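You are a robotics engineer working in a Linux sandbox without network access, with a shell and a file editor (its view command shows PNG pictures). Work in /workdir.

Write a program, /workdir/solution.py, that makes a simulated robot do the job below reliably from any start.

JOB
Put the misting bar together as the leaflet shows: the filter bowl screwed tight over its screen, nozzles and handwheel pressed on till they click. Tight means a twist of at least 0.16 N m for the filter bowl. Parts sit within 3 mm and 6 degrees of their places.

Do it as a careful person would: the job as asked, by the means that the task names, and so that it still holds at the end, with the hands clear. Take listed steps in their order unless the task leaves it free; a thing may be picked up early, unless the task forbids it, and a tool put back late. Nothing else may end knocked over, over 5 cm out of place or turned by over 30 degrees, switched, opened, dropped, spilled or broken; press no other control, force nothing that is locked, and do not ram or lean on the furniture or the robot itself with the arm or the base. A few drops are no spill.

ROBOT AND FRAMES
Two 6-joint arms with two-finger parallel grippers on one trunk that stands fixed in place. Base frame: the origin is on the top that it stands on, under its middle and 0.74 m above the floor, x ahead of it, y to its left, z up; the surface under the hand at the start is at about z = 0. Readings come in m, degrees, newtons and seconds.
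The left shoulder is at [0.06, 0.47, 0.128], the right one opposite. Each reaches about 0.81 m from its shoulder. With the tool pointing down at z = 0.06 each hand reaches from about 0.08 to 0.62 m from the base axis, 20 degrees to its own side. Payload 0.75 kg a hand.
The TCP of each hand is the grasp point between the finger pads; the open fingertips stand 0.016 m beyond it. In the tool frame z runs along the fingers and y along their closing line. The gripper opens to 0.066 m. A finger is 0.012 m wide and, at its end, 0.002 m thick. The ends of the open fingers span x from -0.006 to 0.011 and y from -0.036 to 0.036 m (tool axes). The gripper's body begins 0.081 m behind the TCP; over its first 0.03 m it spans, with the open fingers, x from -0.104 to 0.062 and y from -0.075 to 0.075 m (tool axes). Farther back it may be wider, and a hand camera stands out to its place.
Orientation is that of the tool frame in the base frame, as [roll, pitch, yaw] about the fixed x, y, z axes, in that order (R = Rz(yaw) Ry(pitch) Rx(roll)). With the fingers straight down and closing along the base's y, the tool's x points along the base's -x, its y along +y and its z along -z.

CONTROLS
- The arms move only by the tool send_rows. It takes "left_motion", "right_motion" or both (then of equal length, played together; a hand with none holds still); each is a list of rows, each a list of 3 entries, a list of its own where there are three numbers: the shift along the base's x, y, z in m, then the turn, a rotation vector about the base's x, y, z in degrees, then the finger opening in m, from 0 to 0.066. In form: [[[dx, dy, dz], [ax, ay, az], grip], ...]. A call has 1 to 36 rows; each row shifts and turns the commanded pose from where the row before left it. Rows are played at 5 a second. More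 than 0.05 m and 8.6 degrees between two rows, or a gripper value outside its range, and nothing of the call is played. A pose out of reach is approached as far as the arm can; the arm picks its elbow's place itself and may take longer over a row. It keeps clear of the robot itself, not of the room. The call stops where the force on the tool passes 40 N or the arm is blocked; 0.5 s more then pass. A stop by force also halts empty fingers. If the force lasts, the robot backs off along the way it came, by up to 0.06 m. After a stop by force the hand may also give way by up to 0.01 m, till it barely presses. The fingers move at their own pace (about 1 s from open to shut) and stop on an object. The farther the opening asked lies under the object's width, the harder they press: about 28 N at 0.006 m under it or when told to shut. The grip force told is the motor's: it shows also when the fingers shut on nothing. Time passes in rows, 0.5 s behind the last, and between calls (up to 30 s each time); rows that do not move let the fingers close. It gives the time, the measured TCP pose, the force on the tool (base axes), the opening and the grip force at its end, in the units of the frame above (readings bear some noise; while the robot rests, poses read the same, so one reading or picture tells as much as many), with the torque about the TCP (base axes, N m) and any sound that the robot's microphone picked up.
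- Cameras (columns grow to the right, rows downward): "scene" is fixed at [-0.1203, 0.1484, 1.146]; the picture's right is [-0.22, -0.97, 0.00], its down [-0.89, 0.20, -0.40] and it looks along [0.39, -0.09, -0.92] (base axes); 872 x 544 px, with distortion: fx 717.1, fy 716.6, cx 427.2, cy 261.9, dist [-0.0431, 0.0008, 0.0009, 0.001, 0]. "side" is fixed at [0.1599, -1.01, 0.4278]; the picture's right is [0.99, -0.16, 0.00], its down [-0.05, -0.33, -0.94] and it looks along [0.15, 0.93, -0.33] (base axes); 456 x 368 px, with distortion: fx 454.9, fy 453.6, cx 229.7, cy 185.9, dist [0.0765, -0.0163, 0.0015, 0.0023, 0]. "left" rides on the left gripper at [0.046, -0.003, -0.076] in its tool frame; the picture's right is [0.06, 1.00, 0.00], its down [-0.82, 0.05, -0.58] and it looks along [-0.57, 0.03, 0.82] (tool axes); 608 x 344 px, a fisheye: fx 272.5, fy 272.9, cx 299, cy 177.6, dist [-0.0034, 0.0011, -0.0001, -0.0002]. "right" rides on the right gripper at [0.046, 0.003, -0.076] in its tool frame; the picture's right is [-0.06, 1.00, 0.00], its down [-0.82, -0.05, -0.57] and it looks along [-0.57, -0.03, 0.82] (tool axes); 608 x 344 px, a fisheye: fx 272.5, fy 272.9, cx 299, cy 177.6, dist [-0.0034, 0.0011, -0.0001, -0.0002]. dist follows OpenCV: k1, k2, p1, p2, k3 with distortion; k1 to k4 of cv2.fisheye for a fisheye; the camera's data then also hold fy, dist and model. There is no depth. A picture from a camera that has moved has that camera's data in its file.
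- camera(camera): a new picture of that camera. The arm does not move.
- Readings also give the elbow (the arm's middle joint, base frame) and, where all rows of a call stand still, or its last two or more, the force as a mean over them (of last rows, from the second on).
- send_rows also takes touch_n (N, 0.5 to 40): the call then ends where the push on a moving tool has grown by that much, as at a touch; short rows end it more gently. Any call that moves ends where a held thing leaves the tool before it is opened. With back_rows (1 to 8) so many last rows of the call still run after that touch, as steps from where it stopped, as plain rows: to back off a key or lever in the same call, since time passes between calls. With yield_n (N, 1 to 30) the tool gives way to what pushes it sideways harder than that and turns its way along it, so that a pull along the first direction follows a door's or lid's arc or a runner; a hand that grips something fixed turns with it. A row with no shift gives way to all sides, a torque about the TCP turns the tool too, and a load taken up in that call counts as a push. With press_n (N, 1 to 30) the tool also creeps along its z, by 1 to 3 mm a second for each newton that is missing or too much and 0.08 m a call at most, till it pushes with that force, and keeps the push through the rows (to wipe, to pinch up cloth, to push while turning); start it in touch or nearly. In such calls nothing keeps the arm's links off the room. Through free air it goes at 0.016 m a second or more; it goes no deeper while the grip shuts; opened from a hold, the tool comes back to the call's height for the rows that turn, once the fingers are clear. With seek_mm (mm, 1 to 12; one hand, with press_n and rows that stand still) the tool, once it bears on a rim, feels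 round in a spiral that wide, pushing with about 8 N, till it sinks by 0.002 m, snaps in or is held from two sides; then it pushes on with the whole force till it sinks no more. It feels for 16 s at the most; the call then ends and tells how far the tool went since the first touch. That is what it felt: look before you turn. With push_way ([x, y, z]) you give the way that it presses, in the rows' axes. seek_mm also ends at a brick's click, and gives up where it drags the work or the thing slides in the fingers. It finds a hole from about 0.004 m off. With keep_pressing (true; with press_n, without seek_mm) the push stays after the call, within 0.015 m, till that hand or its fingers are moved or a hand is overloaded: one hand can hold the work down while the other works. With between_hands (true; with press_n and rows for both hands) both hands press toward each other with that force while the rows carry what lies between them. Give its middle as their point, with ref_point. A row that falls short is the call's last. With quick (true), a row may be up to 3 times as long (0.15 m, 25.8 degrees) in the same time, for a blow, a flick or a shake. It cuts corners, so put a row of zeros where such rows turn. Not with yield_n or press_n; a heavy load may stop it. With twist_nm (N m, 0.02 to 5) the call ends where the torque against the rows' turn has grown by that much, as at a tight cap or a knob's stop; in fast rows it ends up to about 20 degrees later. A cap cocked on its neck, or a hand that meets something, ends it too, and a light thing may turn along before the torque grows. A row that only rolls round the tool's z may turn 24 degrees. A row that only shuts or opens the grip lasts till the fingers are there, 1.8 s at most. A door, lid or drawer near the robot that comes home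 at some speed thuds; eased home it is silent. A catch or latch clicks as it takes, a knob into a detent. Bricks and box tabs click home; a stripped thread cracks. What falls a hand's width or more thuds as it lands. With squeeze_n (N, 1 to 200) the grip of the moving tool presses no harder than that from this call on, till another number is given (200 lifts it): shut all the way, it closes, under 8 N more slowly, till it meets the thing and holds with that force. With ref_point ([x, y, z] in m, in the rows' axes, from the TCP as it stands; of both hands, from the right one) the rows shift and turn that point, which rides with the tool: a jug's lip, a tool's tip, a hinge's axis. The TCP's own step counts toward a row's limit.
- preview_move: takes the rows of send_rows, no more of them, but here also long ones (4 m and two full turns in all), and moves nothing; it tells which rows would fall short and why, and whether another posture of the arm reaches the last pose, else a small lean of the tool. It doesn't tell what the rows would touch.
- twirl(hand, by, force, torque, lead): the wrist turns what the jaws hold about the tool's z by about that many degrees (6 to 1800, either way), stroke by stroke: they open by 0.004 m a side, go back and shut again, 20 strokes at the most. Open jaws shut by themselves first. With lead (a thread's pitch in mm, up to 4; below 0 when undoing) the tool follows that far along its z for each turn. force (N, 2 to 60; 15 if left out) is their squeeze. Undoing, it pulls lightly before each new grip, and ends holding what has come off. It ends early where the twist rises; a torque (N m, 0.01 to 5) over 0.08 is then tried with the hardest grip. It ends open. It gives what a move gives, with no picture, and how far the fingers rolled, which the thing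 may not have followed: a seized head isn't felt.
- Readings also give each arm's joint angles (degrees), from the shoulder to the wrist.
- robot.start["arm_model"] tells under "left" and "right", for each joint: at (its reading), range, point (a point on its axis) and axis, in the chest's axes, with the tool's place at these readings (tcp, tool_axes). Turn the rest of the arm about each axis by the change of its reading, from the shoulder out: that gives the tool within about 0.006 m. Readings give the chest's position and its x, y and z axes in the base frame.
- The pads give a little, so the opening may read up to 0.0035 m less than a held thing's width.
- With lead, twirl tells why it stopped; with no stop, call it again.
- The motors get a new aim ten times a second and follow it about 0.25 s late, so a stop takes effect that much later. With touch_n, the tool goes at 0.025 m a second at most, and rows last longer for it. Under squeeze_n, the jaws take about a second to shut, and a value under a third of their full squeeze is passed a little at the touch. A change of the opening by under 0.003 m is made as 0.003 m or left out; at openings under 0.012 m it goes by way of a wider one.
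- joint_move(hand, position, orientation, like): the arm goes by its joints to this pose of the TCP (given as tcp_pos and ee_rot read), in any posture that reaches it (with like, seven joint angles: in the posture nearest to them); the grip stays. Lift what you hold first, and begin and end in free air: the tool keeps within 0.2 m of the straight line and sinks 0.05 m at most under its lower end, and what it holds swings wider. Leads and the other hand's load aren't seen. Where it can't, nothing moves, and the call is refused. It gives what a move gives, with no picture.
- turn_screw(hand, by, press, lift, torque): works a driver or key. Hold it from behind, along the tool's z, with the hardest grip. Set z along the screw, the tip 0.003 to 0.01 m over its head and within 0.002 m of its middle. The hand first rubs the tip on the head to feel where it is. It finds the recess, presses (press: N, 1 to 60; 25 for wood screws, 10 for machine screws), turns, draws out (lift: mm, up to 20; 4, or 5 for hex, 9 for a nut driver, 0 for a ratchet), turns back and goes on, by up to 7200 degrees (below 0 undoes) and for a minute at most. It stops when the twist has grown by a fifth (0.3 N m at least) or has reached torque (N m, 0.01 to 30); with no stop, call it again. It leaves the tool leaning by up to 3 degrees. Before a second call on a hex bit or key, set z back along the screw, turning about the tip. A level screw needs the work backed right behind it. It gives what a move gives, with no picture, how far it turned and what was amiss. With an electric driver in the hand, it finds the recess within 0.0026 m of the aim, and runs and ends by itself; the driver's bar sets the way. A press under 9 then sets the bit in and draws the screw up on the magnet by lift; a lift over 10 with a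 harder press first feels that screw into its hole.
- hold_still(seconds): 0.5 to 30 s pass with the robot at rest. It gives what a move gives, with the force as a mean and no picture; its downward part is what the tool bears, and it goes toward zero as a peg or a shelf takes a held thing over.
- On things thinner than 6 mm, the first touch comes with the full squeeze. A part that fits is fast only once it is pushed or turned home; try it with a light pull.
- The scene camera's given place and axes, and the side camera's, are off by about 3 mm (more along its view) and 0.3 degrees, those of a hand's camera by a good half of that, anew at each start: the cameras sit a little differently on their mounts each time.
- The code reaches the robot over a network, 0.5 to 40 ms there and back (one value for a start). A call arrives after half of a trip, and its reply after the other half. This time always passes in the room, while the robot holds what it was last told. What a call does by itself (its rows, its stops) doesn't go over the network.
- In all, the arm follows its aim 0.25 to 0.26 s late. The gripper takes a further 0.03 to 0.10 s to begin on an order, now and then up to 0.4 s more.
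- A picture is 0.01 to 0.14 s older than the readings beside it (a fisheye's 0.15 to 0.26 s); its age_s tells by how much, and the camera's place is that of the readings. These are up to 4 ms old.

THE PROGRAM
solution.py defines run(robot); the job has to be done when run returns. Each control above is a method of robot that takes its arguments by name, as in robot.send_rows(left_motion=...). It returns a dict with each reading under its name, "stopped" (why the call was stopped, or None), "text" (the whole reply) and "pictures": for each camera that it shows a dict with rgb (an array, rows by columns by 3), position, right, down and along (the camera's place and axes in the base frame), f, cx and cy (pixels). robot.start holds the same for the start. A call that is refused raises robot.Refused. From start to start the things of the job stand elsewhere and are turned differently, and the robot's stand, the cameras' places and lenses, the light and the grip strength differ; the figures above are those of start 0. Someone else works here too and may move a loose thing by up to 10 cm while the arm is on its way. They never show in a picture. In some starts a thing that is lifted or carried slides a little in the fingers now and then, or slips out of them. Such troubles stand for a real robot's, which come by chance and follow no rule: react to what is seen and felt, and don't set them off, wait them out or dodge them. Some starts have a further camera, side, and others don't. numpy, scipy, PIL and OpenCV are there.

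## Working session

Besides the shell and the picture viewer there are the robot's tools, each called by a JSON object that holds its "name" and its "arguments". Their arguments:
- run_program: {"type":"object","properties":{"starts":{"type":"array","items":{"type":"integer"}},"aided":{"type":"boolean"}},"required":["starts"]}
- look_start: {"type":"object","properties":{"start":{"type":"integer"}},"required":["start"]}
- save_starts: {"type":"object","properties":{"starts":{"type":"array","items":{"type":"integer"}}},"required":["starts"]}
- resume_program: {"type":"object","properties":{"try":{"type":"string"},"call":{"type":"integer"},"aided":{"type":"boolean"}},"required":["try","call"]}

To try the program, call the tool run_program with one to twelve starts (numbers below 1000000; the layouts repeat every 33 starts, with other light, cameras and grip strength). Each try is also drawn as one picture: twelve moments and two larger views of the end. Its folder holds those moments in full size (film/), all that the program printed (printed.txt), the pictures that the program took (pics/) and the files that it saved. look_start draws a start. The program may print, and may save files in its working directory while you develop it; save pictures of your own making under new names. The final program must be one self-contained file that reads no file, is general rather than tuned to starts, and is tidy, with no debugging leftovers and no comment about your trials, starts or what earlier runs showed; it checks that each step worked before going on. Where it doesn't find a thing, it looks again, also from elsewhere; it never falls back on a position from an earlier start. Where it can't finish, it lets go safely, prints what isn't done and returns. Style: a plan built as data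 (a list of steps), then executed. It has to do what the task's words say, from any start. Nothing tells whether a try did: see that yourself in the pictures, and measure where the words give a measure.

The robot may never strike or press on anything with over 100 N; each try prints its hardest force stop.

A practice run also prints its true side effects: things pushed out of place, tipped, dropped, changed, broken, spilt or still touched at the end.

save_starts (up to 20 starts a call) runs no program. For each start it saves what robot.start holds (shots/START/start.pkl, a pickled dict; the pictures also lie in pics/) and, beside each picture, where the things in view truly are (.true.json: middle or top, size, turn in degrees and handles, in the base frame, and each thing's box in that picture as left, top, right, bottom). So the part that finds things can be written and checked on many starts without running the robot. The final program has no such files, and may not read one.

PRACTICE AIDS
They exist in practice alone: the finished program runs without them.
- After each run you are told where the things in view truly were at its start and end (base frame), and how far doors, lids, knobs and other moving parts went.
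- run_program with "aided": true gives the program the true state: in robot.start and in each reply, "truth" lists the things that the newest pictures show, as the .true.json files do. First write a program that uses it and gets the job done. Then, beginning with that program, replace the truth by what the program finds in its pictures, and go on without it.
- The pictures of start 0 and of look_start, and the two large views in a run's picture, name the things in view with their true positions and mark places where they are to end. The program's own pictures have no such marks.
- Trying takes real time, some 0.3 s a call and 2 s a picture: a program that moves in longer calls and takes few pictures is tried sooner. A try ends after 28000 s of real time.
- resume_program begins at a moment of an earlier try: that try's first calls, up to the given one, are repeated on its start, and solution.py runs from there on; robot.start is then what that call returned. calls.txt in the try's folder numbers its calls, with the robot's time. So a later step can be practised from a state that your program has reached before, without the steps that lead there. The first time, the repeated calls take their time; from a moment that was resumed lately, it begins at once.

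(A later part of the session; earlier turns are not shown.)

```bash
cd /workdir && cmp solution.py dev/old/final_b.py && wc solution.py && ls dev && cat dev/job.py
```

```text
  2366  15107 113898 solution.py
Gpipe.pkl
Gpipe2.pkl
T0.pkl
a.png
aid.py
b.png
b.sh
base.py
bench.py
c.png
core.py
crops.py
d.png
dbg.py
drop.py
e.py
e1.py
e2.py
e3.py
e4.py
e5.py
e6.py
e7.py
ed.py
final.py
fing0.py
fing1.py
force.py
fr.py
geo0.py
grasp.py
held.pkl
items.pkl
job.py
kin.py
kin0.py
kinds.py
lean.py
left.png
log.py
look.py
m0.py
marks.py
mk.sh
o0.txt
o1.txt
off.py
old
out.txt
p0.txt
p1.txt
parts1.py
pipe1.py
pipe2.py
q.py
r.txt
r22.txt
r4_022.pkl
r4_024.pkl
rig.py
right.png
see.py
sh.py
shapes.py
sheet.py
show.py
t3.py
t_bowl.py
t_c.py
t_held0.py
t_held1.py
t_lay.py
t_leaf.py
t_like.py
t_marks.py
t_marks2.py
t_noz.py
t_own.py
t_pinch.py
t_pinch2.py
t_plan.py
t_plan2.py
t_post.py
t_pre.py
t_ref.py
t_ref2.py
t_ref3.py
t_ref4.py
t_see.py
t_self.py
t_side.py
t_surv.py
t_v.py
t_wall.py
t_wall2.py
t_way.py
tools.py
track.py
tri.sh
truths.txt
w0.pkl
w1.pkl
w2.pkl
w3.pkl
w600.txt
w645.txt
world.py
wrap.py
from grasp import *

SQUEEZE = {SCREEN: 15, BOWL: 20}  # newtons; the other parts bear the full grip
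TIGHT = 0.28  # N m beyond the wrist's own friction


class Seat:
    """Where a part belongs, in the pipe's frame (mm). The part meets it so much higher (entry) and is sighted from
    higher still (hover). It is pushed down with up to so many newtons (force), or fewer while it is on the rim, and
    the fingers may then slide along it (give). It may stand on another seat's part (base)."""

    def __init__(self, name, kind, x, z, entry, hover, force, rim=15, give=1.5, clicks=False, base=None):
        self.name, self.kind, self.T, self.clicks, self.base = name, kind, at(x, 0, z), clicks, base
        self.entry, self.hover, self.give, self.force, self.rim = entry * MM, hover * MM, give * MM, force, rim


WHEEL_SEAT = Seat("the handwheel", WHEEL, STEM, 66.5, 12, 38, 34, clicks=True)
SCREEN_SEAT = Seat("the filter screen", SCREEN, HEAD, 56.5, 11, 33, 9)
THREAD = Seat("the filter bowl", BOWL, HEAD, 65, 10, 67, 4, give=5)
BOWL_SEAT = Seat("the tight filter bowl", BOWL, HEAD, 56.5, 12, 75, 0)
RISER_SEATS = [Seat("riser %d" % (i + 1), RISER, x, 47, 23, 42, 27, give=9) for i, x in enumerate(SOCKETS)]
NOZZLE_SEATS = [Seat("nozzle %d" % (i + 1), NOZZLE, x, 127, 10.5, 30, 34, rim=9, clicks=True, base=RISER_SEATS[i])
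                for i, x in enumerate(SOCKETS)]


def seat_point(bench, seat):
    return apply(bench.gauge.pipe() @ seat.T, seat.kind.middle)


def fits(opening, grip):
    return abs(opening / MM - grip.width + 1) < 4


def check_grip(arm):
    if not fits(arm.opening, arm.held.grip):
        raise Trouble("the %s has slipped" % arm.held.kind.name)


def approach(bench, arm, part, G, doubt=None):
    """Stop just before the tool's pose G on a part and sight the part from there. Gives that pose in the base frame."""
    kind, failures = part.kind, len(bench.mishaps_near(part.middle))
    bench.reach(arm, backed(part.T @ G, stand_off(kind, G)))
    for again in (False, True):
        view = hand_picture(bench, arm)
        look, before = finder(bench, view), part.middle
        score, part.T = look.follow(kind, part.T, look.doubt(kind, part.T, 0.002, 4) if doubt is None else doubt)
        say('    pre', where(part), score, (part.middle - before) * 1000, keep('pre', view, bench, (kind, part.T)))  #dbg
        if score < max(SURE[kind] - 0.08 * (1 + failures), 0.22):
            raise Trouble("the %s is not where it was" % kind.name)
        if again or np.linalg.norm(part.middle - before) < 5 * MM:
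            return part.T @ G
        arm.slide(backed(part.T @ G, stand_off(kind, G)))


def take(bench, part, grasp, doubt=None):
    """Go in and close the fingers on a part."""
    arm, kind = grasp.arm, part.kind
    T = approach(bench, arm, part, grasp.G, doubt)
    arm.fingers_to(grasp.opening)
    arm.slide(backed(T, 0.008 + kind.radius * abs(grasp.G[2, 0]) / 2), step=0.009)
    arm.settle(PAD, T[:3, 2], 1.5 * MM)
    arm.slide(T, step=0.005)
    st(arm, 'at grasp')  #dbg
    if np.linalg.norm(arm.miss(PAD)) < 6 * MM:
        arm.fingers_to(0, squeeze_n=SQUEEZE.get(kind, 200))
    st(arm, 'shut')  #dbg
    if not arm.grip and fits(arm.opening, grasp.grip):
        arm.held = between_pads(Part(kind, inv(arm.tool) @ part.T), grasp.grip)
        if mark_held(bench, arm) or len(bench.mishaps_near(part.middle)) > 1:
            return
    arm.held = None
    arm.fingers_to(grasp.opening)
    arm.slide(backed(T, stand_off(kind, grasp.G)))
    raise Trouble("the fingers did not get round the %s as they should" % kind.name)


def between_pads(part, grip):
    """The pads have set the part midway between them, and its axis parallel or square to them."""
    middle, axis = apply(part.T, UP * grip.height * MM), part.T[:3, 2]
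    R = turn(np.cross(axis, unit(axis * ([0, 1, 0] if grip.by_ends else [1, 0, 1])))) @ part.T[:3, :3]
    part.T, part.grip = pose(R, middle * [1, 0, 1] - R[:, 2] * grip.height * MM), grip
    return part


def draw_out(bench, part):
    """Pinch a part whichever way there is room for the hand, and draw it toward the open."""
    arm, T, way, opening = best_pinch(bench, part)
    say('  draw out', arm.name, way, T[:3, 2])  #dbg
    T = approach(bench, arm, part, inv(part.T) @ T)
    arm.fingers_to(opening)
    arm.slide(T, step=0.006)
    if np.linalg.norm(arm.miss(PAD)) < 8 * MM:
        arm.fingers_to(0, squeeze_n=12)
        for shift in (UP * 0.012, UP * 0.012 + way, UP * 2 * MM + way):
            arm.slide(shifted(T, shift), step=0.006)
        arm.fingers_to(opening)
    arm.slide(backed(arm.target, 0.05))


def pick(bench, seat):
    """Find a loose part for the seat and lift it."""
    if not bench.lying(seat.kind):
        search(bench, {seat.kind: 1})
    if not bench.lying(seat.kind):
        raise Trouble("no loose %s is to be seen" % seat.kind.name)
    part = min(bench.lying(seat.kind), key=lambda part: len(bench.mishaps_near(part.middle)) - part.score)
    grasp = None
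    try:
        part = look_closely(bench, bench.nearest_arms(part.middle)[0], part)
        grasp = best_grasp(bench, part, seat)
        if grasp is None:
            draw_out(bench, part)
            raise Trouble("the %s lay where it could not be grasped" % part.kind.name)
        say('  grasp', where(part), grasp.arm.name, grasp.cost, 'slant %.0f' % np.degrees(np.arctan2(-grasp.G[2, 0], -grasp.G[2, 2])), grasp.opening * 1000)  #dbg
        take(bench, part, grasp)
    except Trouble:
        bench.mishaps.append(pose((part.T @ grasp.G)[:3, :3] if grasp else np.eye(3), part.middle))
        raise
    bench.loose.remove(part)
    if cup_round(part.kind, part.T):
        bench.cups.append(rod(13, 0, 16, part.T))
    arm = grasp.arm
    arm.slide(shifted(arm.target, UP * 0.025), step=0.006)
    check_grip(arm)
    return arm


def draw_back(bench, arm, grip, distance):
    """Open the fingers from a grip and draw them back along their length, as far as the arm can."""
    arm.held = None
    arm.fingers_to(let_go_width(grip))
    for T in (backed(arm.target, share * distance) for share in (1, 0.7, 0.4)):
        if arm.chain.inverse(T)[1][0] > 0:
            arm.slide(T, step=0.009)
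            break
    bench.spread(arm)


def let_go(bench, arm):
    draw_back(bench, arm, arm.held.grip, stand_off(arm.held.kind, inv(arm.held.T)))


def set_down(bench, arm, owner):
    """Put the held part where the owner can take it."""
    part, rest = arm.held, best_rest(bench, arm, owner)
    say('  set down', where(Part(part.kind, rest)))  #dbg
    bench.reach(arm, shifted(rest, UP * 0.035) @ inv(part.T))
    sight_held(bench, arm, hand_picture(bench, arm))
    arm.slide(shifted(rest, UP * 0.011) @ inv(part.T))
    arm.settle(apply(part.T, part.kind.middle), near=1.5 * MM)
    for height in (7, 3, -1):
        if upward_force(arm) < 6:
            arm.slide(shifted(rest, UP * height * MM) @ inv(part.T), step=0.003)
    bench.loose.append(Part(part.kind, rest))
    let_go(bench, arm)


def hand_over(bench, giver):
    """Pass a part that is held by its foot to the other hand."""
    part, (P, grasp) = giver.held, best_meeting(bench, giver)
    bench.reach(giver, P @ inv(part.T))
    sight_held(bench, giver, hand_picture(bench, giver))
    take(bench, Part(part.kind, giver.tool @ part.T), grasp, doubt_about(part.kind.middle, [3, 3, 0.01], 0.003))
    let_go(bench, giver)
    bench.park(giver)
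    check_grip(grasp.arm)


def fetch(bench, seat):
    """Get a part into a hand in such a way that it can be seated: that arm, and the part's pose on the seat."""
    for _ in range(5):
        arm = next((arm for arm in bench.arms if arm.held), None) or pick(bench, seat)
        G = inv(arm.held.T)
        cost = rate_seating(bench, arm, seat, arm.held.grip, G) + bench.rng.random(len(SPINS)) * 0.3 * bench.tries
        say('  seating', arm.name, cost.min())  #dbg
        if cost.min() < DETOUR + 1 + 0.3 * bench.tries and arm.held.score > 0:
            return arm, seat.T @ SPINS[cost.argmin()]
        if min(arm.held.grip.slants) > 135 and arm.held.score > 0:
            hand_over(bench, arm)
        else:
            set_down(bench, arm, bench.nearest_arms(seat_point(bench, seat))[0])
    raise Trouble("no grasp lets %s be seated" % seat.name)


def line_up(bench, arm, seat, place):
    """Sight the part and the pipe from above the seat, and stop just over it. Gives the tool's pose when seated."""
    part = arm.held

    def seated():
        return bench.gauge.pipe() @ place @ inv(part.T)

    for _ in range(4):
        before, view = seated(), hand_picture(bench, arm)
        check_grip(arm)
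        if not sight_held(bench, arm, view) and bench.tries < 4:
            part.score = 0
            raise Trouble("the %s has shifted in the fingers" % part.kind.name)
        check_pipe(bench, view)
        change = gap(before, seated())
        if np.linalg.norm(change[3:]) < 3 * MM and np.linalg.norm(change[:3]) < np.radians(4):
            break
        arm.slide(shifted(seated(), UP * seat.hover))
    arm.slide(shifted(seated(), UP * (seat.entry + 4 * MM)), step=0.006)
    arm.settle(part.T[:3, 3])
    st(arm, 'lined up')  #dbg
    return seated()


def upward_force(arm):
    return arm.reply[arm.name + "_ft_force"][2]


def bear_down(arm, seat, T, point):
    """Push straight down toward the tool's pose T, ever harder, following the part as it sinks. Gives how high that
    point of the tool ended, and whether the part went home: with a click, or by bearing the full push down there."""
    def height():
        return (apply(arm.tool, point) - apply(T, point))[2]

    clicks, opening, push, aim, borne = arm.clicks, arm.opening, 0, seat.entry - 2.5 * MM, False
    try:
        while push < 52 and height() > -seat.give - 3 * MM:
            before = height()
            aim = min(aim, before - 3 * MM)
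            arm.slide(shifted(T, UP * aim), step=0.004, push=-UP * push)
            force, stuck = upward_force(arm), before - height() < 0.8 * MM
            say('      push', push, 'h', height() * 1000, 'side', (apply(arm.tool, point) - apply(T, point))[:2] * 1000, np.array(arm.reply[arm.name + '_ft_force']), 'open', arm.opening * 1000)  #dbg
            borne = stuck and max(force, push - 12) > seat.force
            on_rim = stuck and force > seat.rim and height() > seat.entry - 0.5 * MM
            shifting = abs(arm.opening - opening) > 1.5 * MM or not stuck and force > 15 and height() < -seat.give
            if borne or arm.held and (on_rim or shifting) or seat.clicks and arm.clicks > clicks:
                break
            if stuck or before - height() < 3 * MM and force > 5:
                push += np.clip(seat.force + 2 - force, 2 * stuck, 7 if force < 15 else 5)
    except Trouble:
        borne = True
    low, clicked = height(), seat.clicks and arm.clicks > clicks
    arm.slide(shifted(T, UP * low), step=0.02)
    return low, clicked or borne and -seat.give - 2 * MM < low < 2.5 * MM and not (seat.clicks and arm.held)


def straighten(arm, T):
    """A riser has play in its socket: bring the part that is held on it back to where the tool's pose T has it."""
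    foot = arm.held.T[:3, 3]
    for _ in range(4):
        miss = (apply(arm.tool, foot) - apply(T, foot)) * [1, 1, 0]
        if np.linalg.norm(miss) < 1.1 * MM:
            break
        arm.slide(shifted(arm.target, -0.6 * miss), push=-UP * 3)


def stands_in(bench, arm, seat):
    """Whether the held part, however a push has made it slide in the fingers, is straight and well down its seat."""
    seen = seat.force < 12 or sight_held(bench, arm, hand_picture(bench, arm))
    offset = inv(bench.gauge.pipe() @ seat.T) @ arm.tool @ arm.held.T
    return seen and offset[2, 2] > 0.98 and -4 * MM < offset[2, 3] < seat.entry - 3 * MM


def comes_free(bench, arm, seat):
    """Lift the held part a little, and push it back if it turns out to be stuck or to take its base along."""
    T = arm.target
    for lift in (3, 6, 9, 12):
        arm.slide(shifted(T, UP * lift * MM))
        st(arm, 'lift %d' % lift)  #dbg
        if upward_force(arm) < -7:
            break
    else:
        if seat.base is None:
            return True
        view = hand_picture(bench, arm)
        down, raised = (sight_seat(bench, view, seat.base, high) for high in (0, 12 * MM))
        if down[0] > raised[0] and down[1][2, 3] < 5 * MM:
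            return True
    arm.slide(T, push=-UP * 12)
    arm.slide(T)
    return False


def insert(bench, seat, arm, place):
    """Bring the held part onto its seat, push it down and let go."""
    part = arm.held
    bench.reach(arm, shifted(bench.gauge.pipe() @ place @ inv(part.T), UP * seat.hover))
    for _ in range(3):
        T = line_up(bench, arm, seat, place)
        bench.begun.add(seat)
        try:
            height, home = bear_down(arm, seat, T, part.T[:3, 3])
            if home and seat.base and abs(height) < 2 * MM:
                straighten(arm, T)
            entered = home or height < seat.entry - 0.5 * MM
            stays = entered and (home or stands_in(bench, arm, seat) or not comes_free(bench, arm, seat))
        except Trouble:
            home, stays = False, True
        if stays:
            bench.fitted[seat] = Part(seat.kind, seat.T)
            if home:
                bench.home.add(seat)
            return let_go(bench, arm)
        arm.slide(shifted(T, UP * seat.hover), step=0.006)
        if height < -seat.give - 3 * MM:
            break
    check_grip(arm)
    set_down(bench, arm, arm)
    raise Trouble("%s does not go onto its seat" % seat.name)


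def press(bench, seat, high):
    """Press a part that stands so much too high home, with the fingertips on its top. Whether it went home."""
    kind, tip = seat.kind, np.array([3, 0, 16.3]) * MM
    opening, options = 0.019 * (kind is SCREEN), []
    for arm in bench.arms:
        for slant in (0, -15, -30):
            T = bench.gauge.pipe() @ seat.T @ SPINS @ hold(Grip(kind.length / MM, 0, (), 16.3), slant)
            obstacles = bench.obstacles(arm, seat, parked=True)
            cost = rate_poses(bench, arm, [T, shifted(T, UP * 0.06)], hand_balls(opening), obstacles)
            far = np.linalg.norm(T[0, :3, 3] - arm.chain.shoulder)
            options.append((cost.min() - slant / 15 + 2 * far, arm, inv(bench.gauge.pipe()) @ T[cost.argmin()]))
    cost, arm, place = min(options, key=lambda option: option[0])
    if not np.isfinite(cost):
        raise Trouble("%s cannot be reached" % seat.name)
    bench.reach(arm, shifted(bench.gauge.pipe() @ place, UP * 0.06))
    check_pipe(bench, hand_picture(bench, arm))
    T = bench.gauge.pipe() @ place
    arm.fingers_to(opening, squeeze_n=10)
    arm.slide(shifted(T, UP * (max(high, 0) + 7 * MM)))
    arm.settle(tip)
    height, home = bear_down(arm, seat, T, tip)
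    arm.slide(shifted(T, UP * 0.06))
    bench.spread(arm)
    return home and height > -4 * MM


def views_of(bench, point, distance):
    """Hand cameras' pictures of a point: from where a hand is if it is near, then aslant from several sides."""
    arms = [arm for arm in bench.nearest_arms(point) if not arm.held]
    for arm in arms:
        if np.linalg.norm(apply(inv(arm.tool), point) - UP * 0.09) < 0.06:
            yield hand_picture(bench, arm)
    for twist in (0, 45, -45):
        view = look_at(bench, arms, point, distance, twist=twist, lean=35)
        if view is not None:
            yield view


def height_on_seat(bench, view, seat):
    """How far a picture shows the seat's part to stand too high, or None if it does not show it there."""
    for share in (0.1, 0.7):
        score, offset = sight_seat(bench, view, seat, share * seat.entry)
        if score > 0.45 and offset[2, 2] > np.cos(np.radians(5)) and np.linalg.norm(offset[:2, 3]) < 3 * MM:
            return offset[2, 3]
    return None


def is_home(bench, seat, high):
    """Whether a part that shows so much too high is home. One that clicks must also have been felt to go home."""
    if high is None:
        return False
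    return seat is THREAD or high < 3 * MM and seat in bench.home or high < 1.5 * MM and not seat.clicks


def inspect(bench, seat):
    """How far the seat's part stands too high, or None if none is there. Unless it is home, a second view is taken."""
    heights = []
    for view in views_of(bench, seat_point(bench, seat), 0.06 + 0.5 * seat.kind.length):
        check_pipe(bench, view)
        heights += [high for high in [height_on_seat(bench, view, seat)] if high is not None]
        if len(heights) > 1 or heights and is_home(bench, seat, heights[0]):
            break
    return min(heights) if heights else None


def fit(bench, seat):
    """Put a part on its seat and home, going on from wherever an earlier attempt got to."""
    hands_free = not any(arm.held for arm in bench.arms)
    high = inspect(bench, seat) if seat in bench.begun and hands_free else None
    if high is None:
        bench.forget(seat)
        if seat.base and seat in bench.begun and hands_free:
            fit(bench, seat.base)
        insert(bench, seat, *fetch(bench, seat))
        high = inspect(bench, seat)
    bench.fitted[seat] = Part(seat.kind, seat.T)
    if not is_home(bench, seat, high) and seat is not THREAD:
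        if press(bench, seat, seat.entry if high is None else high):
            bench.home.add(seat)
        high = inspect(bench, seat)
    if not is_home(bench, seat, high):
        if high is None:
            bench.forget(seat)
        raise Trouble("%s is not home on its seat" % seat.name)


def twist(arm):
    """The torque that the tool meets against a turn about its z."""
    return -arm.tool[:3, 2] @ arm.reply[arm.name + "_ft_torque"]


def regrip(arm, T, roll, squeeze):
    """Open the fingers round the bowl, turn the wrist back to this angle and close them again. Gives the twist that
    is read while the wrist turns freely."""
    arm.fingers_to(0.055)
    arm.regain_aim()
    arm.slide(T @ about_z(gap(T, arm.target)[2]), rest=0)
    arm.roll(roll - 6 - np.degrees(arm.goal[5]) * arm.chain.sense, rest=0)
    arm.roll(6, 3)
    free = twist(arm)
    arm.settle(np.zeros(3), near=1.3 * MM)
    arm.fingers_to(0, squeeze_n=squeeze)
    st(arm, 'regrip %.2f' % free)  #dbg
    if not fits(arm.opening, BOWL.grips[0]):
        raise Trouble("the fingers did not close on the filter bowl as they should")
    return free


def run_down(arm, T):
    """One light stroke; whether the bowl came to a stop in it."""
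    regrip(arm, T, -135, 12)
    arm.slide(arm.target, push=-UP * 3, rest=0)
    try:
        arm.roll(270, twist_nm=0.1)
    except Trouble as stop:  #dbg
        say('     stop', stop, twist(arm), np.degrees(arm.q[5]))  #dbg
        return True  #dbg
    except Trouble:
        return True
    say('     stroke', twist(arm))  #dbg
    return False


def turn_tight(arm, T):
    """One slow stroke with the hardest grip; whether it made the bowl tight."""
    free, twists = regrip(arm, T, -45, 200), [0]
    arm.slide(arm.target, push=-UP * 6, rest=0)
    while len(twists) < 25 and np.mean(twists[-2:]) < TIGHT:
        arm.roll(4, 2)
        twists.append(twist(arm) - free)
    say('     turn', np.array(twists))  #dbg
    print("The filter bowl bears a twist of %.2f N m." % np.mean(twists[-2:]))
    return np.mean(twists[-2:]) >= TIGHT


def tighten(bench):
    """Screw the bowl down till it stops, then turn it on till it is tight, and see that it is down on its seat."""
    bench.forget(BOWL_SEAT)
    if bench.tries and inspect(bench, BOWL_SEAT) is None:
        fit(bench, THREAD)
    bench.fitted[THREAD] = Part(BOWL, THREAD.T)
    arm, G = bench.nearest_arms(seat_point(bench, THREAD))[0], hold(BOWL.grips[0], 0, aside=0)
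    places = THREAD.T @ SPINS @ G
    place = places[np.abs(arm.chain.inverse(bench.gauge.pipe() @ places)[0][:, 5]).argmin()]
    bench.reach(arm, backed(bench.gauge.pipe() @ place, stand_off(BOWL, G)))
    check_pipe(bench, hand_picture(bench, arm))
    T = bench.gauge.pipe() @ place
    arm.slide(T, step=0.009)
    sunk = (shifted(T, -UP * min(2 * stroke, 8) * MM) for stroke in range(12))
    tight = any(run_down(arm, low) and turn_tight(arm, low) for low in sunk)
    arm.slide(arm.target, rest=0)
    draw_back(bench, arm, BOWL.grips[0], stand_off(BOWL, G))
    if not tight:
        raise Trouble("the filter bowl does not get tight")
    bench.fitted[BOWL_SEAT] = Part(BOWL, BOWL_SEAT.T)
    bench.home.add(BOWL_SEAT)
    del bench.fitted[THREAD]
    if not is_home(bench, BOWL_SEAT, inspect(bench, BOWL_SEAT)):
        raise Trouble("the filter bowl is not down on its seat")


def check_all(bench):
    """See from afar that the parts are still in their places, and attend to any that is in doubt."""
    view = overview(bench)
    for seat in [WHEEL_SEAT, BOWL_SEAT] + NOZZLE_SEATS:
        high = height_on_seat(bench, view, seat)
        if high is None or high > 3 * MM:
            if seat is not BOWL_SEAT:
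                fit(bench, seat)
            elif inspect(bench, seat) is None:
                raise Trouble("the filter bowl is no longer on its seat")


def clear_hands(bench):
    """Set down whatever is held and draw both arms back."""
    for arm in bench.arms:
        if arm.held:
            set_down(bench, arm, arm)
        bench.park(arm)


def recover(bench):
    """Free the fingers, see what they still hold and look over the table again."""
    for arm in bench.arms:
        if arm.held and arm.opening < 2.5 * MM:
            arm.held = None
        elif arm.held and not fits(arm.opening, arm.held.grip):
            arm.held.grip, arm.held.score = arm.held.kind.grips[0]._replace(width=arm.opening / MM + 1), 0
        if not arm.held and arm.grip < arm.opening - MM:
            arm.fingers_to(arm.opening + 0.012)
    survey(bench)


Step = namedtuple("Step", "title action arguments", defaults=[()])
PLAN = [Step("look over the table", survey),
        *[Step("learn the %s arm's errors" % name, calibrate, (name,)) for name in HANDS],
        Step("find the parts", search, (STOCK,)),
        Step("press the handwheel on", fit, (WHEEL_SEAT,)),
        Step("put the screen into the filter head", fit, (SCREEN_SEAT,)),
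        Step("put the bowl over the screen", fit, (THREAD,)),
        Step("screw the bowl tight", tighten),
        *[Step("push %s into its socket" % seat.name, fit, (seat,)) for seat in RISER_SEATS],
        *[Step("press %s on" % seat.name, fit, (seat,)) for seat in NOZZLE_SEATS],
        Step("check the finished bar", check_all),
        Step("draw the hands back", clear_hands)]


def carry_out(bench, step, attempts=10):
    """Try a step till it has worked; otherwise give the last trouble."""
    for bench.tries in range(attempts):
        say('STEP', step.title, bench.tries, '(real %d s)' % (time.time() - T0))  #dbg
        try:
            if bench.tries:
                recover(bench)
            step.action(bench, *step.arguments)
            return None
        except (Trouble, ValueError) as trouble:
            say('TROUBLE', trouble, '' if isinstance(trouble, Trouble) else traceback.format_exc())  #dbg
            reason = str(trouble)
            print("An attempt to %s failed: %s." % (step.title, reason))
    return reason


def run(robot):
    bench = Bench(robot)
    for i, step in enumerate(PLAN):
        reason = carry_out(bench, step)
        if reason:
            carry_out(bench, Step("let go", clear_hands), 3)
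            print("Stopped: %s. Not done: %s." % (reason, "; ".join(left.title for left in PLAN[i:])))
            return
    print("The misting bar is put together. Heard: %s." % ", ".join(sum((arm.sounds for arm in bench.arms), [])))
```

```bash
cd /workdir; ls tries 2>/dev/null | tail; ls
```

```text
__pycache__
dev
pics
runs
shots
solution.py
start0
```

```bash
cd /workdir/dev && cat grasp.py
```

```text
from look import *

SPINS = np.array([about_z(a) for a in np.radians(np.arange(0, 360, 10))])
SLANTS = [0, -15, 15, -30, 30, -45, 45, -60, 60, -75, 75, -90, 90, -110, 110, -130, 130, -150, 150, 180]
DETOUR = 3.0  # the cost of setting a part down and taking it anew
Grasp = namedtuple("Grasp", "cost arm grip G opening")


def hold(grip, slant, aside=3):
    """The tool's pose in a part's frame; slant is the angle (degrees) of the fingers from the part's axis."""
    a = np.radians(slant)
    R = np.array([[-np.cos(a), 0, np.sin(a)], [0, 1, 0], [-np.sin(a), 0, -np.cos(a)]])
    if grip.by_ends:
        R = R @ turn(UP * np.pi / 2)
    return pose(R, (UP * grip.height - R @ [aside, 0, grip.depth]) * MM)


def backed(T, distance):
    return T @ pose(p=[0, 0, -distance])


def stand_off(kind, G):
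    """How far the tool has to draw back from the pose G on a part to be clear of it and see it."""
    return 0.045 + max((np.array([0, kind.length]) - G[2, 3]) * -G[2, 2]) + 0.5 * kind.radius * abs(G[2, 0])


def let_go_width(grip):
    return min(Arm.WIDEST, (grip.width + 10) * MM)


def rate_poses(bench, arm, ways, balls, obstacles):
    """A cost for each tool pose, given the poses on its way in (ways[0] are the poses themselves); infinite where the
    arm cannot go. Room, level jaws and easy joints count for a pose."""
    ways = np.array(ways)
    Q, slack = arm.chain.inverse(ways)
    Q, slack = Q.reshape(len(ways), -1, 6), slack.reshape(len(ways), -1).min(0)
    cost = np.full(len(slack), np.inf)
    k = np.flatnonzero((slack > 0.04) & (np.abs(Q[..., 3]).max(0) < 2.75) & (np.ptp(Q, axis=0).max(1) < 0.7))
    if len(k):
        graze = 0.5 - clearance(carried(ways[0, k], balls), bench.floors, 0.5 * MM) / MM
        k = k[graze < 3]
        cost[k] = graze[graze < 3]
    if len(k):
        room = bench.room(arm, Q[:, k].reshape(-1, 6), balls, obstacles).reshape(len(ways), -1).min(0)
        soft = np.maximum(clearance(carried(ways[0, k], balls), bench.cloth), -0.01)
        cramped = 0.05 - clearance(carried(ways[0, k], balls), stand(arm.chain)[1:], 0.05)
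        strain = 0.15 * Q[0, k, 3] ** 2 + 0.04 * Q[0, k, 5] ** 2 + 0.4 * np.exp(-slack[k] / 0.15) + 100 * cramped
        risk = 2.5 * np.exp(-np.maximum(room, 0) / 0.005) + np.exp(-soft / 0.01) + 8 * ways[0, k, 2, 1] ** 2
        cost[k] += np.where(room > 0, risk + strain, np.inf)
    return cost


def rate_seating(bench, arm, seat, grip, G):
    """The cost of bringing a part, held at G, to its seat for each of the spins."""
    T = bench.gauge.pipe() @ seat.T @ SPINS @ G
    ways = [T, shifted(T, UP * seat.entry), shifted(T, UP * seat.hover), backed(T, 0.025), backed(T, 0.05)]
    cost = rate_poses(bench, arm, ways, hand_balls(let_go_width(grip)), bench.obstacles(arm, seat, parked=True))
    return cost + 0.8 * (1 + G[2, 2]) + 0.3 * (G[2, 0] < -0.1)


def best_grasp(bench, part, seat):
    """The grasp of a loose part that is best for taking it and then seating it, if need be after a regrasp; or None."""
    best, kind = Grasp(np.inf, None, None, None, None), part.kind
    for arm in bench.nearest_arms(part.middle):
        obstacles = bench.obstacles(arm, part, parked=True)
        for grip, slant in [(g, s) for g in kind.grips for s in SLANTS if g.slants[0] <= abs(s) <= g.slants[1]]:
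            G = hold(grip, slant)
            seating = rate_seating(bench, arm, seat, grip, G).min()
            onward = min(seating, DETOUR + 0.2 * abs(G[2, 2])) + 1.5 * grip.by_ends
            for play, short, penalty in ((18, 0, 0), (9, 0, 0.5), (14, 2.5, 0.8), (7, 2.5, 1.4)):
                if onward + penalty < best.cost:
                    T, opening = part.T @ SPINS @ backed(G, short * MM), min((grip.width + play) * MM, Arm.WIDEST)
                    ways = [T, shifted(T, UP * 0.03)] + [backed(T, k * stand_off(kind, G)) for k in (0.3, 0.6, 1)]
                    cost = rate_poses(bench, arm, ways, hand_balls(opening), obstacles) + onward + penalty
                    for failed in bench.mishaps_near(part.middle):
                        cost += 2.5 * np.exp(3 * ((T[:, :3, :3] * failed[:3, :3]).sum((1, 2)) - 3))
                    if cost.min() < best.cost:
                        best = Grasp(cost.min(), arm, grip, inv(part.T) @ T[cost.argmin()], opening)
    return best if best.arm else None


def open_spots(bench, spots, but=None):
    """How much room there is round each of some points of the table."""
    stands = [thing for arm in bench.arms for thing in stand(arm.chain)]
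    things = bench.things(but) + bench.floors[1:] + bench.cloth + stands
    return clearance(np.c_[spots + UP * 0.02, np.zeros(len(spots))][:, None], things, 0.1)


def best_pinch(bench, part):
    """An arm, its pose and its opening to pinch a part from any side, and the way to an opener place."""
    foot, opening = part.middle * [1, 1, 0], min(2 * part.kind.reach + 6 * MM, Arm.WIDEST)
    ways = np.vstack([SPINS[::3, :3, 0] * length for length in (0.04, 0.07)])
    worth = open_spots(bench, foot + ways, part) - 0.2 * np.linalg.norm(foot + ways - [0.3, 0, 0], axis=1)
    ways[:, 2] = bench.floor(foot + ways) - bench.floor(foot[None])
    grips = np.vstack([SPINS[::2] @ hold(Grip(0, 0, ()), slant) for slant in SLANTS if abs(slant) <= 45])
    shifts = np.array([part.T[:3, 2] * along + UP * up for along in (0, -8, 8) for up in (-3, 0, 4)]) * MM
    T, options = np.vstack([shifted(grips, part.middle + shift) for shift in shifts]), []
    unsure = np.repeat(150 * np.linalg.norm(shifts + UP * 3 * MM, axis=1), len(grips))
    for arm in bench.arms:
        obstacles = bench.obstacles(arm, part, parked=True)
        for i in np.argsort(-worth)[:4]:
            poses = [T, backed(T, 0.025), backed(T, 0.05), shifted(T, UP * 0.012 + ways[i] / 2), shifted(T, ways[i])]
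            cost = rate_poses(bench, arm, poses, hand_balls(opening), obstacles) + unsure - 30 * worth[i]
            options.append((cost.min(), arm, T[cost.argmin()], ways[i], opening))
    cost, *pinch = min(options, key=lambda option: option[0])
    if not np.isfinite(cost):
        raise Trouble("the %s cannot be reached" % part.kind.name)
    return pinch


def best_rest(bench, arm, owner):
    """The pose in which to set the held part down so that the owner can easily take it: in the open, standing or
    lying with its top toward the owner; failing that, leaning low."""
    part = arm.held
    spots = np.array([(x, y, 0.0) for x in np.arange(0.02, 0.56, 0.02) for y in np.arange(-0.4, 0.41, 0.02)])
    room = open_spots(bench, spots)
    far = [np.linalg.norm(spots - a.chain.shoulder * [1, 1, 0], axis=1) for a in (owner, arm)]
    worth = room - 0.3 * np.abs(far[0] - 0.42) - 0.6 * np.maximum(far[1] - 0.48, 0)
    worth += 0.01 * bench.rng.random(len(spots))
    poses, extra = [], []
    for i in np.argsort(-worth)[:24:2]:
        toward = unit((owner.chain.shoulder - spots[i]) * [1, 1, 0])
        for T in part.kind.rests + part.kind.resting(60) + part.kind.resting(45):
            stands, lies = T[2, 2] > 0.9 and part.kind is not RISER, abs(T[2, 2]) < 0.1
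            if stands or -0.1 < T[2, 2] < 0.9 and T[:3, 2] @ toward > 0.3:
                spins = SPINS if stands else SPINS[::3]
                unrest = -1 if stands else 1.5 * (1 - T[:3, 2] @ toward) + (0 if lies else 6 + 4 * T[2, 2])
                poses += list(shifted(T, spots[i]) @ spins)
                extra += [unrest - 30 * worth[i]] * len(spins)
    T = np.array(poses) @ inv(part.T)
    ways = [T, shifted(T, UP * 0.04), backed(T, 0.05)]
    cost = rate_poses(bench, arm, ways, hand_balls(let_go_width(part.grip)), bench.obstacles(arm, parked=True)) + extra
    if not np.isfinite(cost.min()):
        raise Trouble("there is no place to set the %s down" % part.kind.name)
    return poses[cost.argmin()]


def best_meeting(bench, giver):
    """Where the giver best holds out its part, top first, and the other arm's grasp of it there."""
    part, taker, options = giver.held, giver.other, []
    grip, toward = part.kind.grips[0], np.sign(taker.chain.shoulder[1])
    for x, z, rise in [(x, z, rise) for x in (0.24, 0.32) for z in (0.26, 0.32) for rise in (0, 20)]:
        P = pose(turn([-toward * np.radians(90 - rise), 0, 0]), [x, 0, z])
        costs = []
        for arm, G in ((giver, inv(part.T)), (taker, hold(grip, 0))):
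            T = P @ SPINS @ G
            costs.append(rate_poses(bench, arm, [T, backed(T, 0.06)], hand_balls(Arm.WIDEST), bench.things()))
        spins = [SPINS[cost.argmin()] for cost in costs]
        options.append((P @ spins[0], Grasp(sum(cost.min() for cost in costs), taker, grip,
                                            inv(spins[0]) @ spins[1] @ hold(grip, 0), Arm.WIDEST)))
    P, grasp = min(options, key=lambda option: option[1].cost)
    if not np.isfinite(grasp.cost):
        raise Trouble("the hands cannot meet")
    return P, grasp
```

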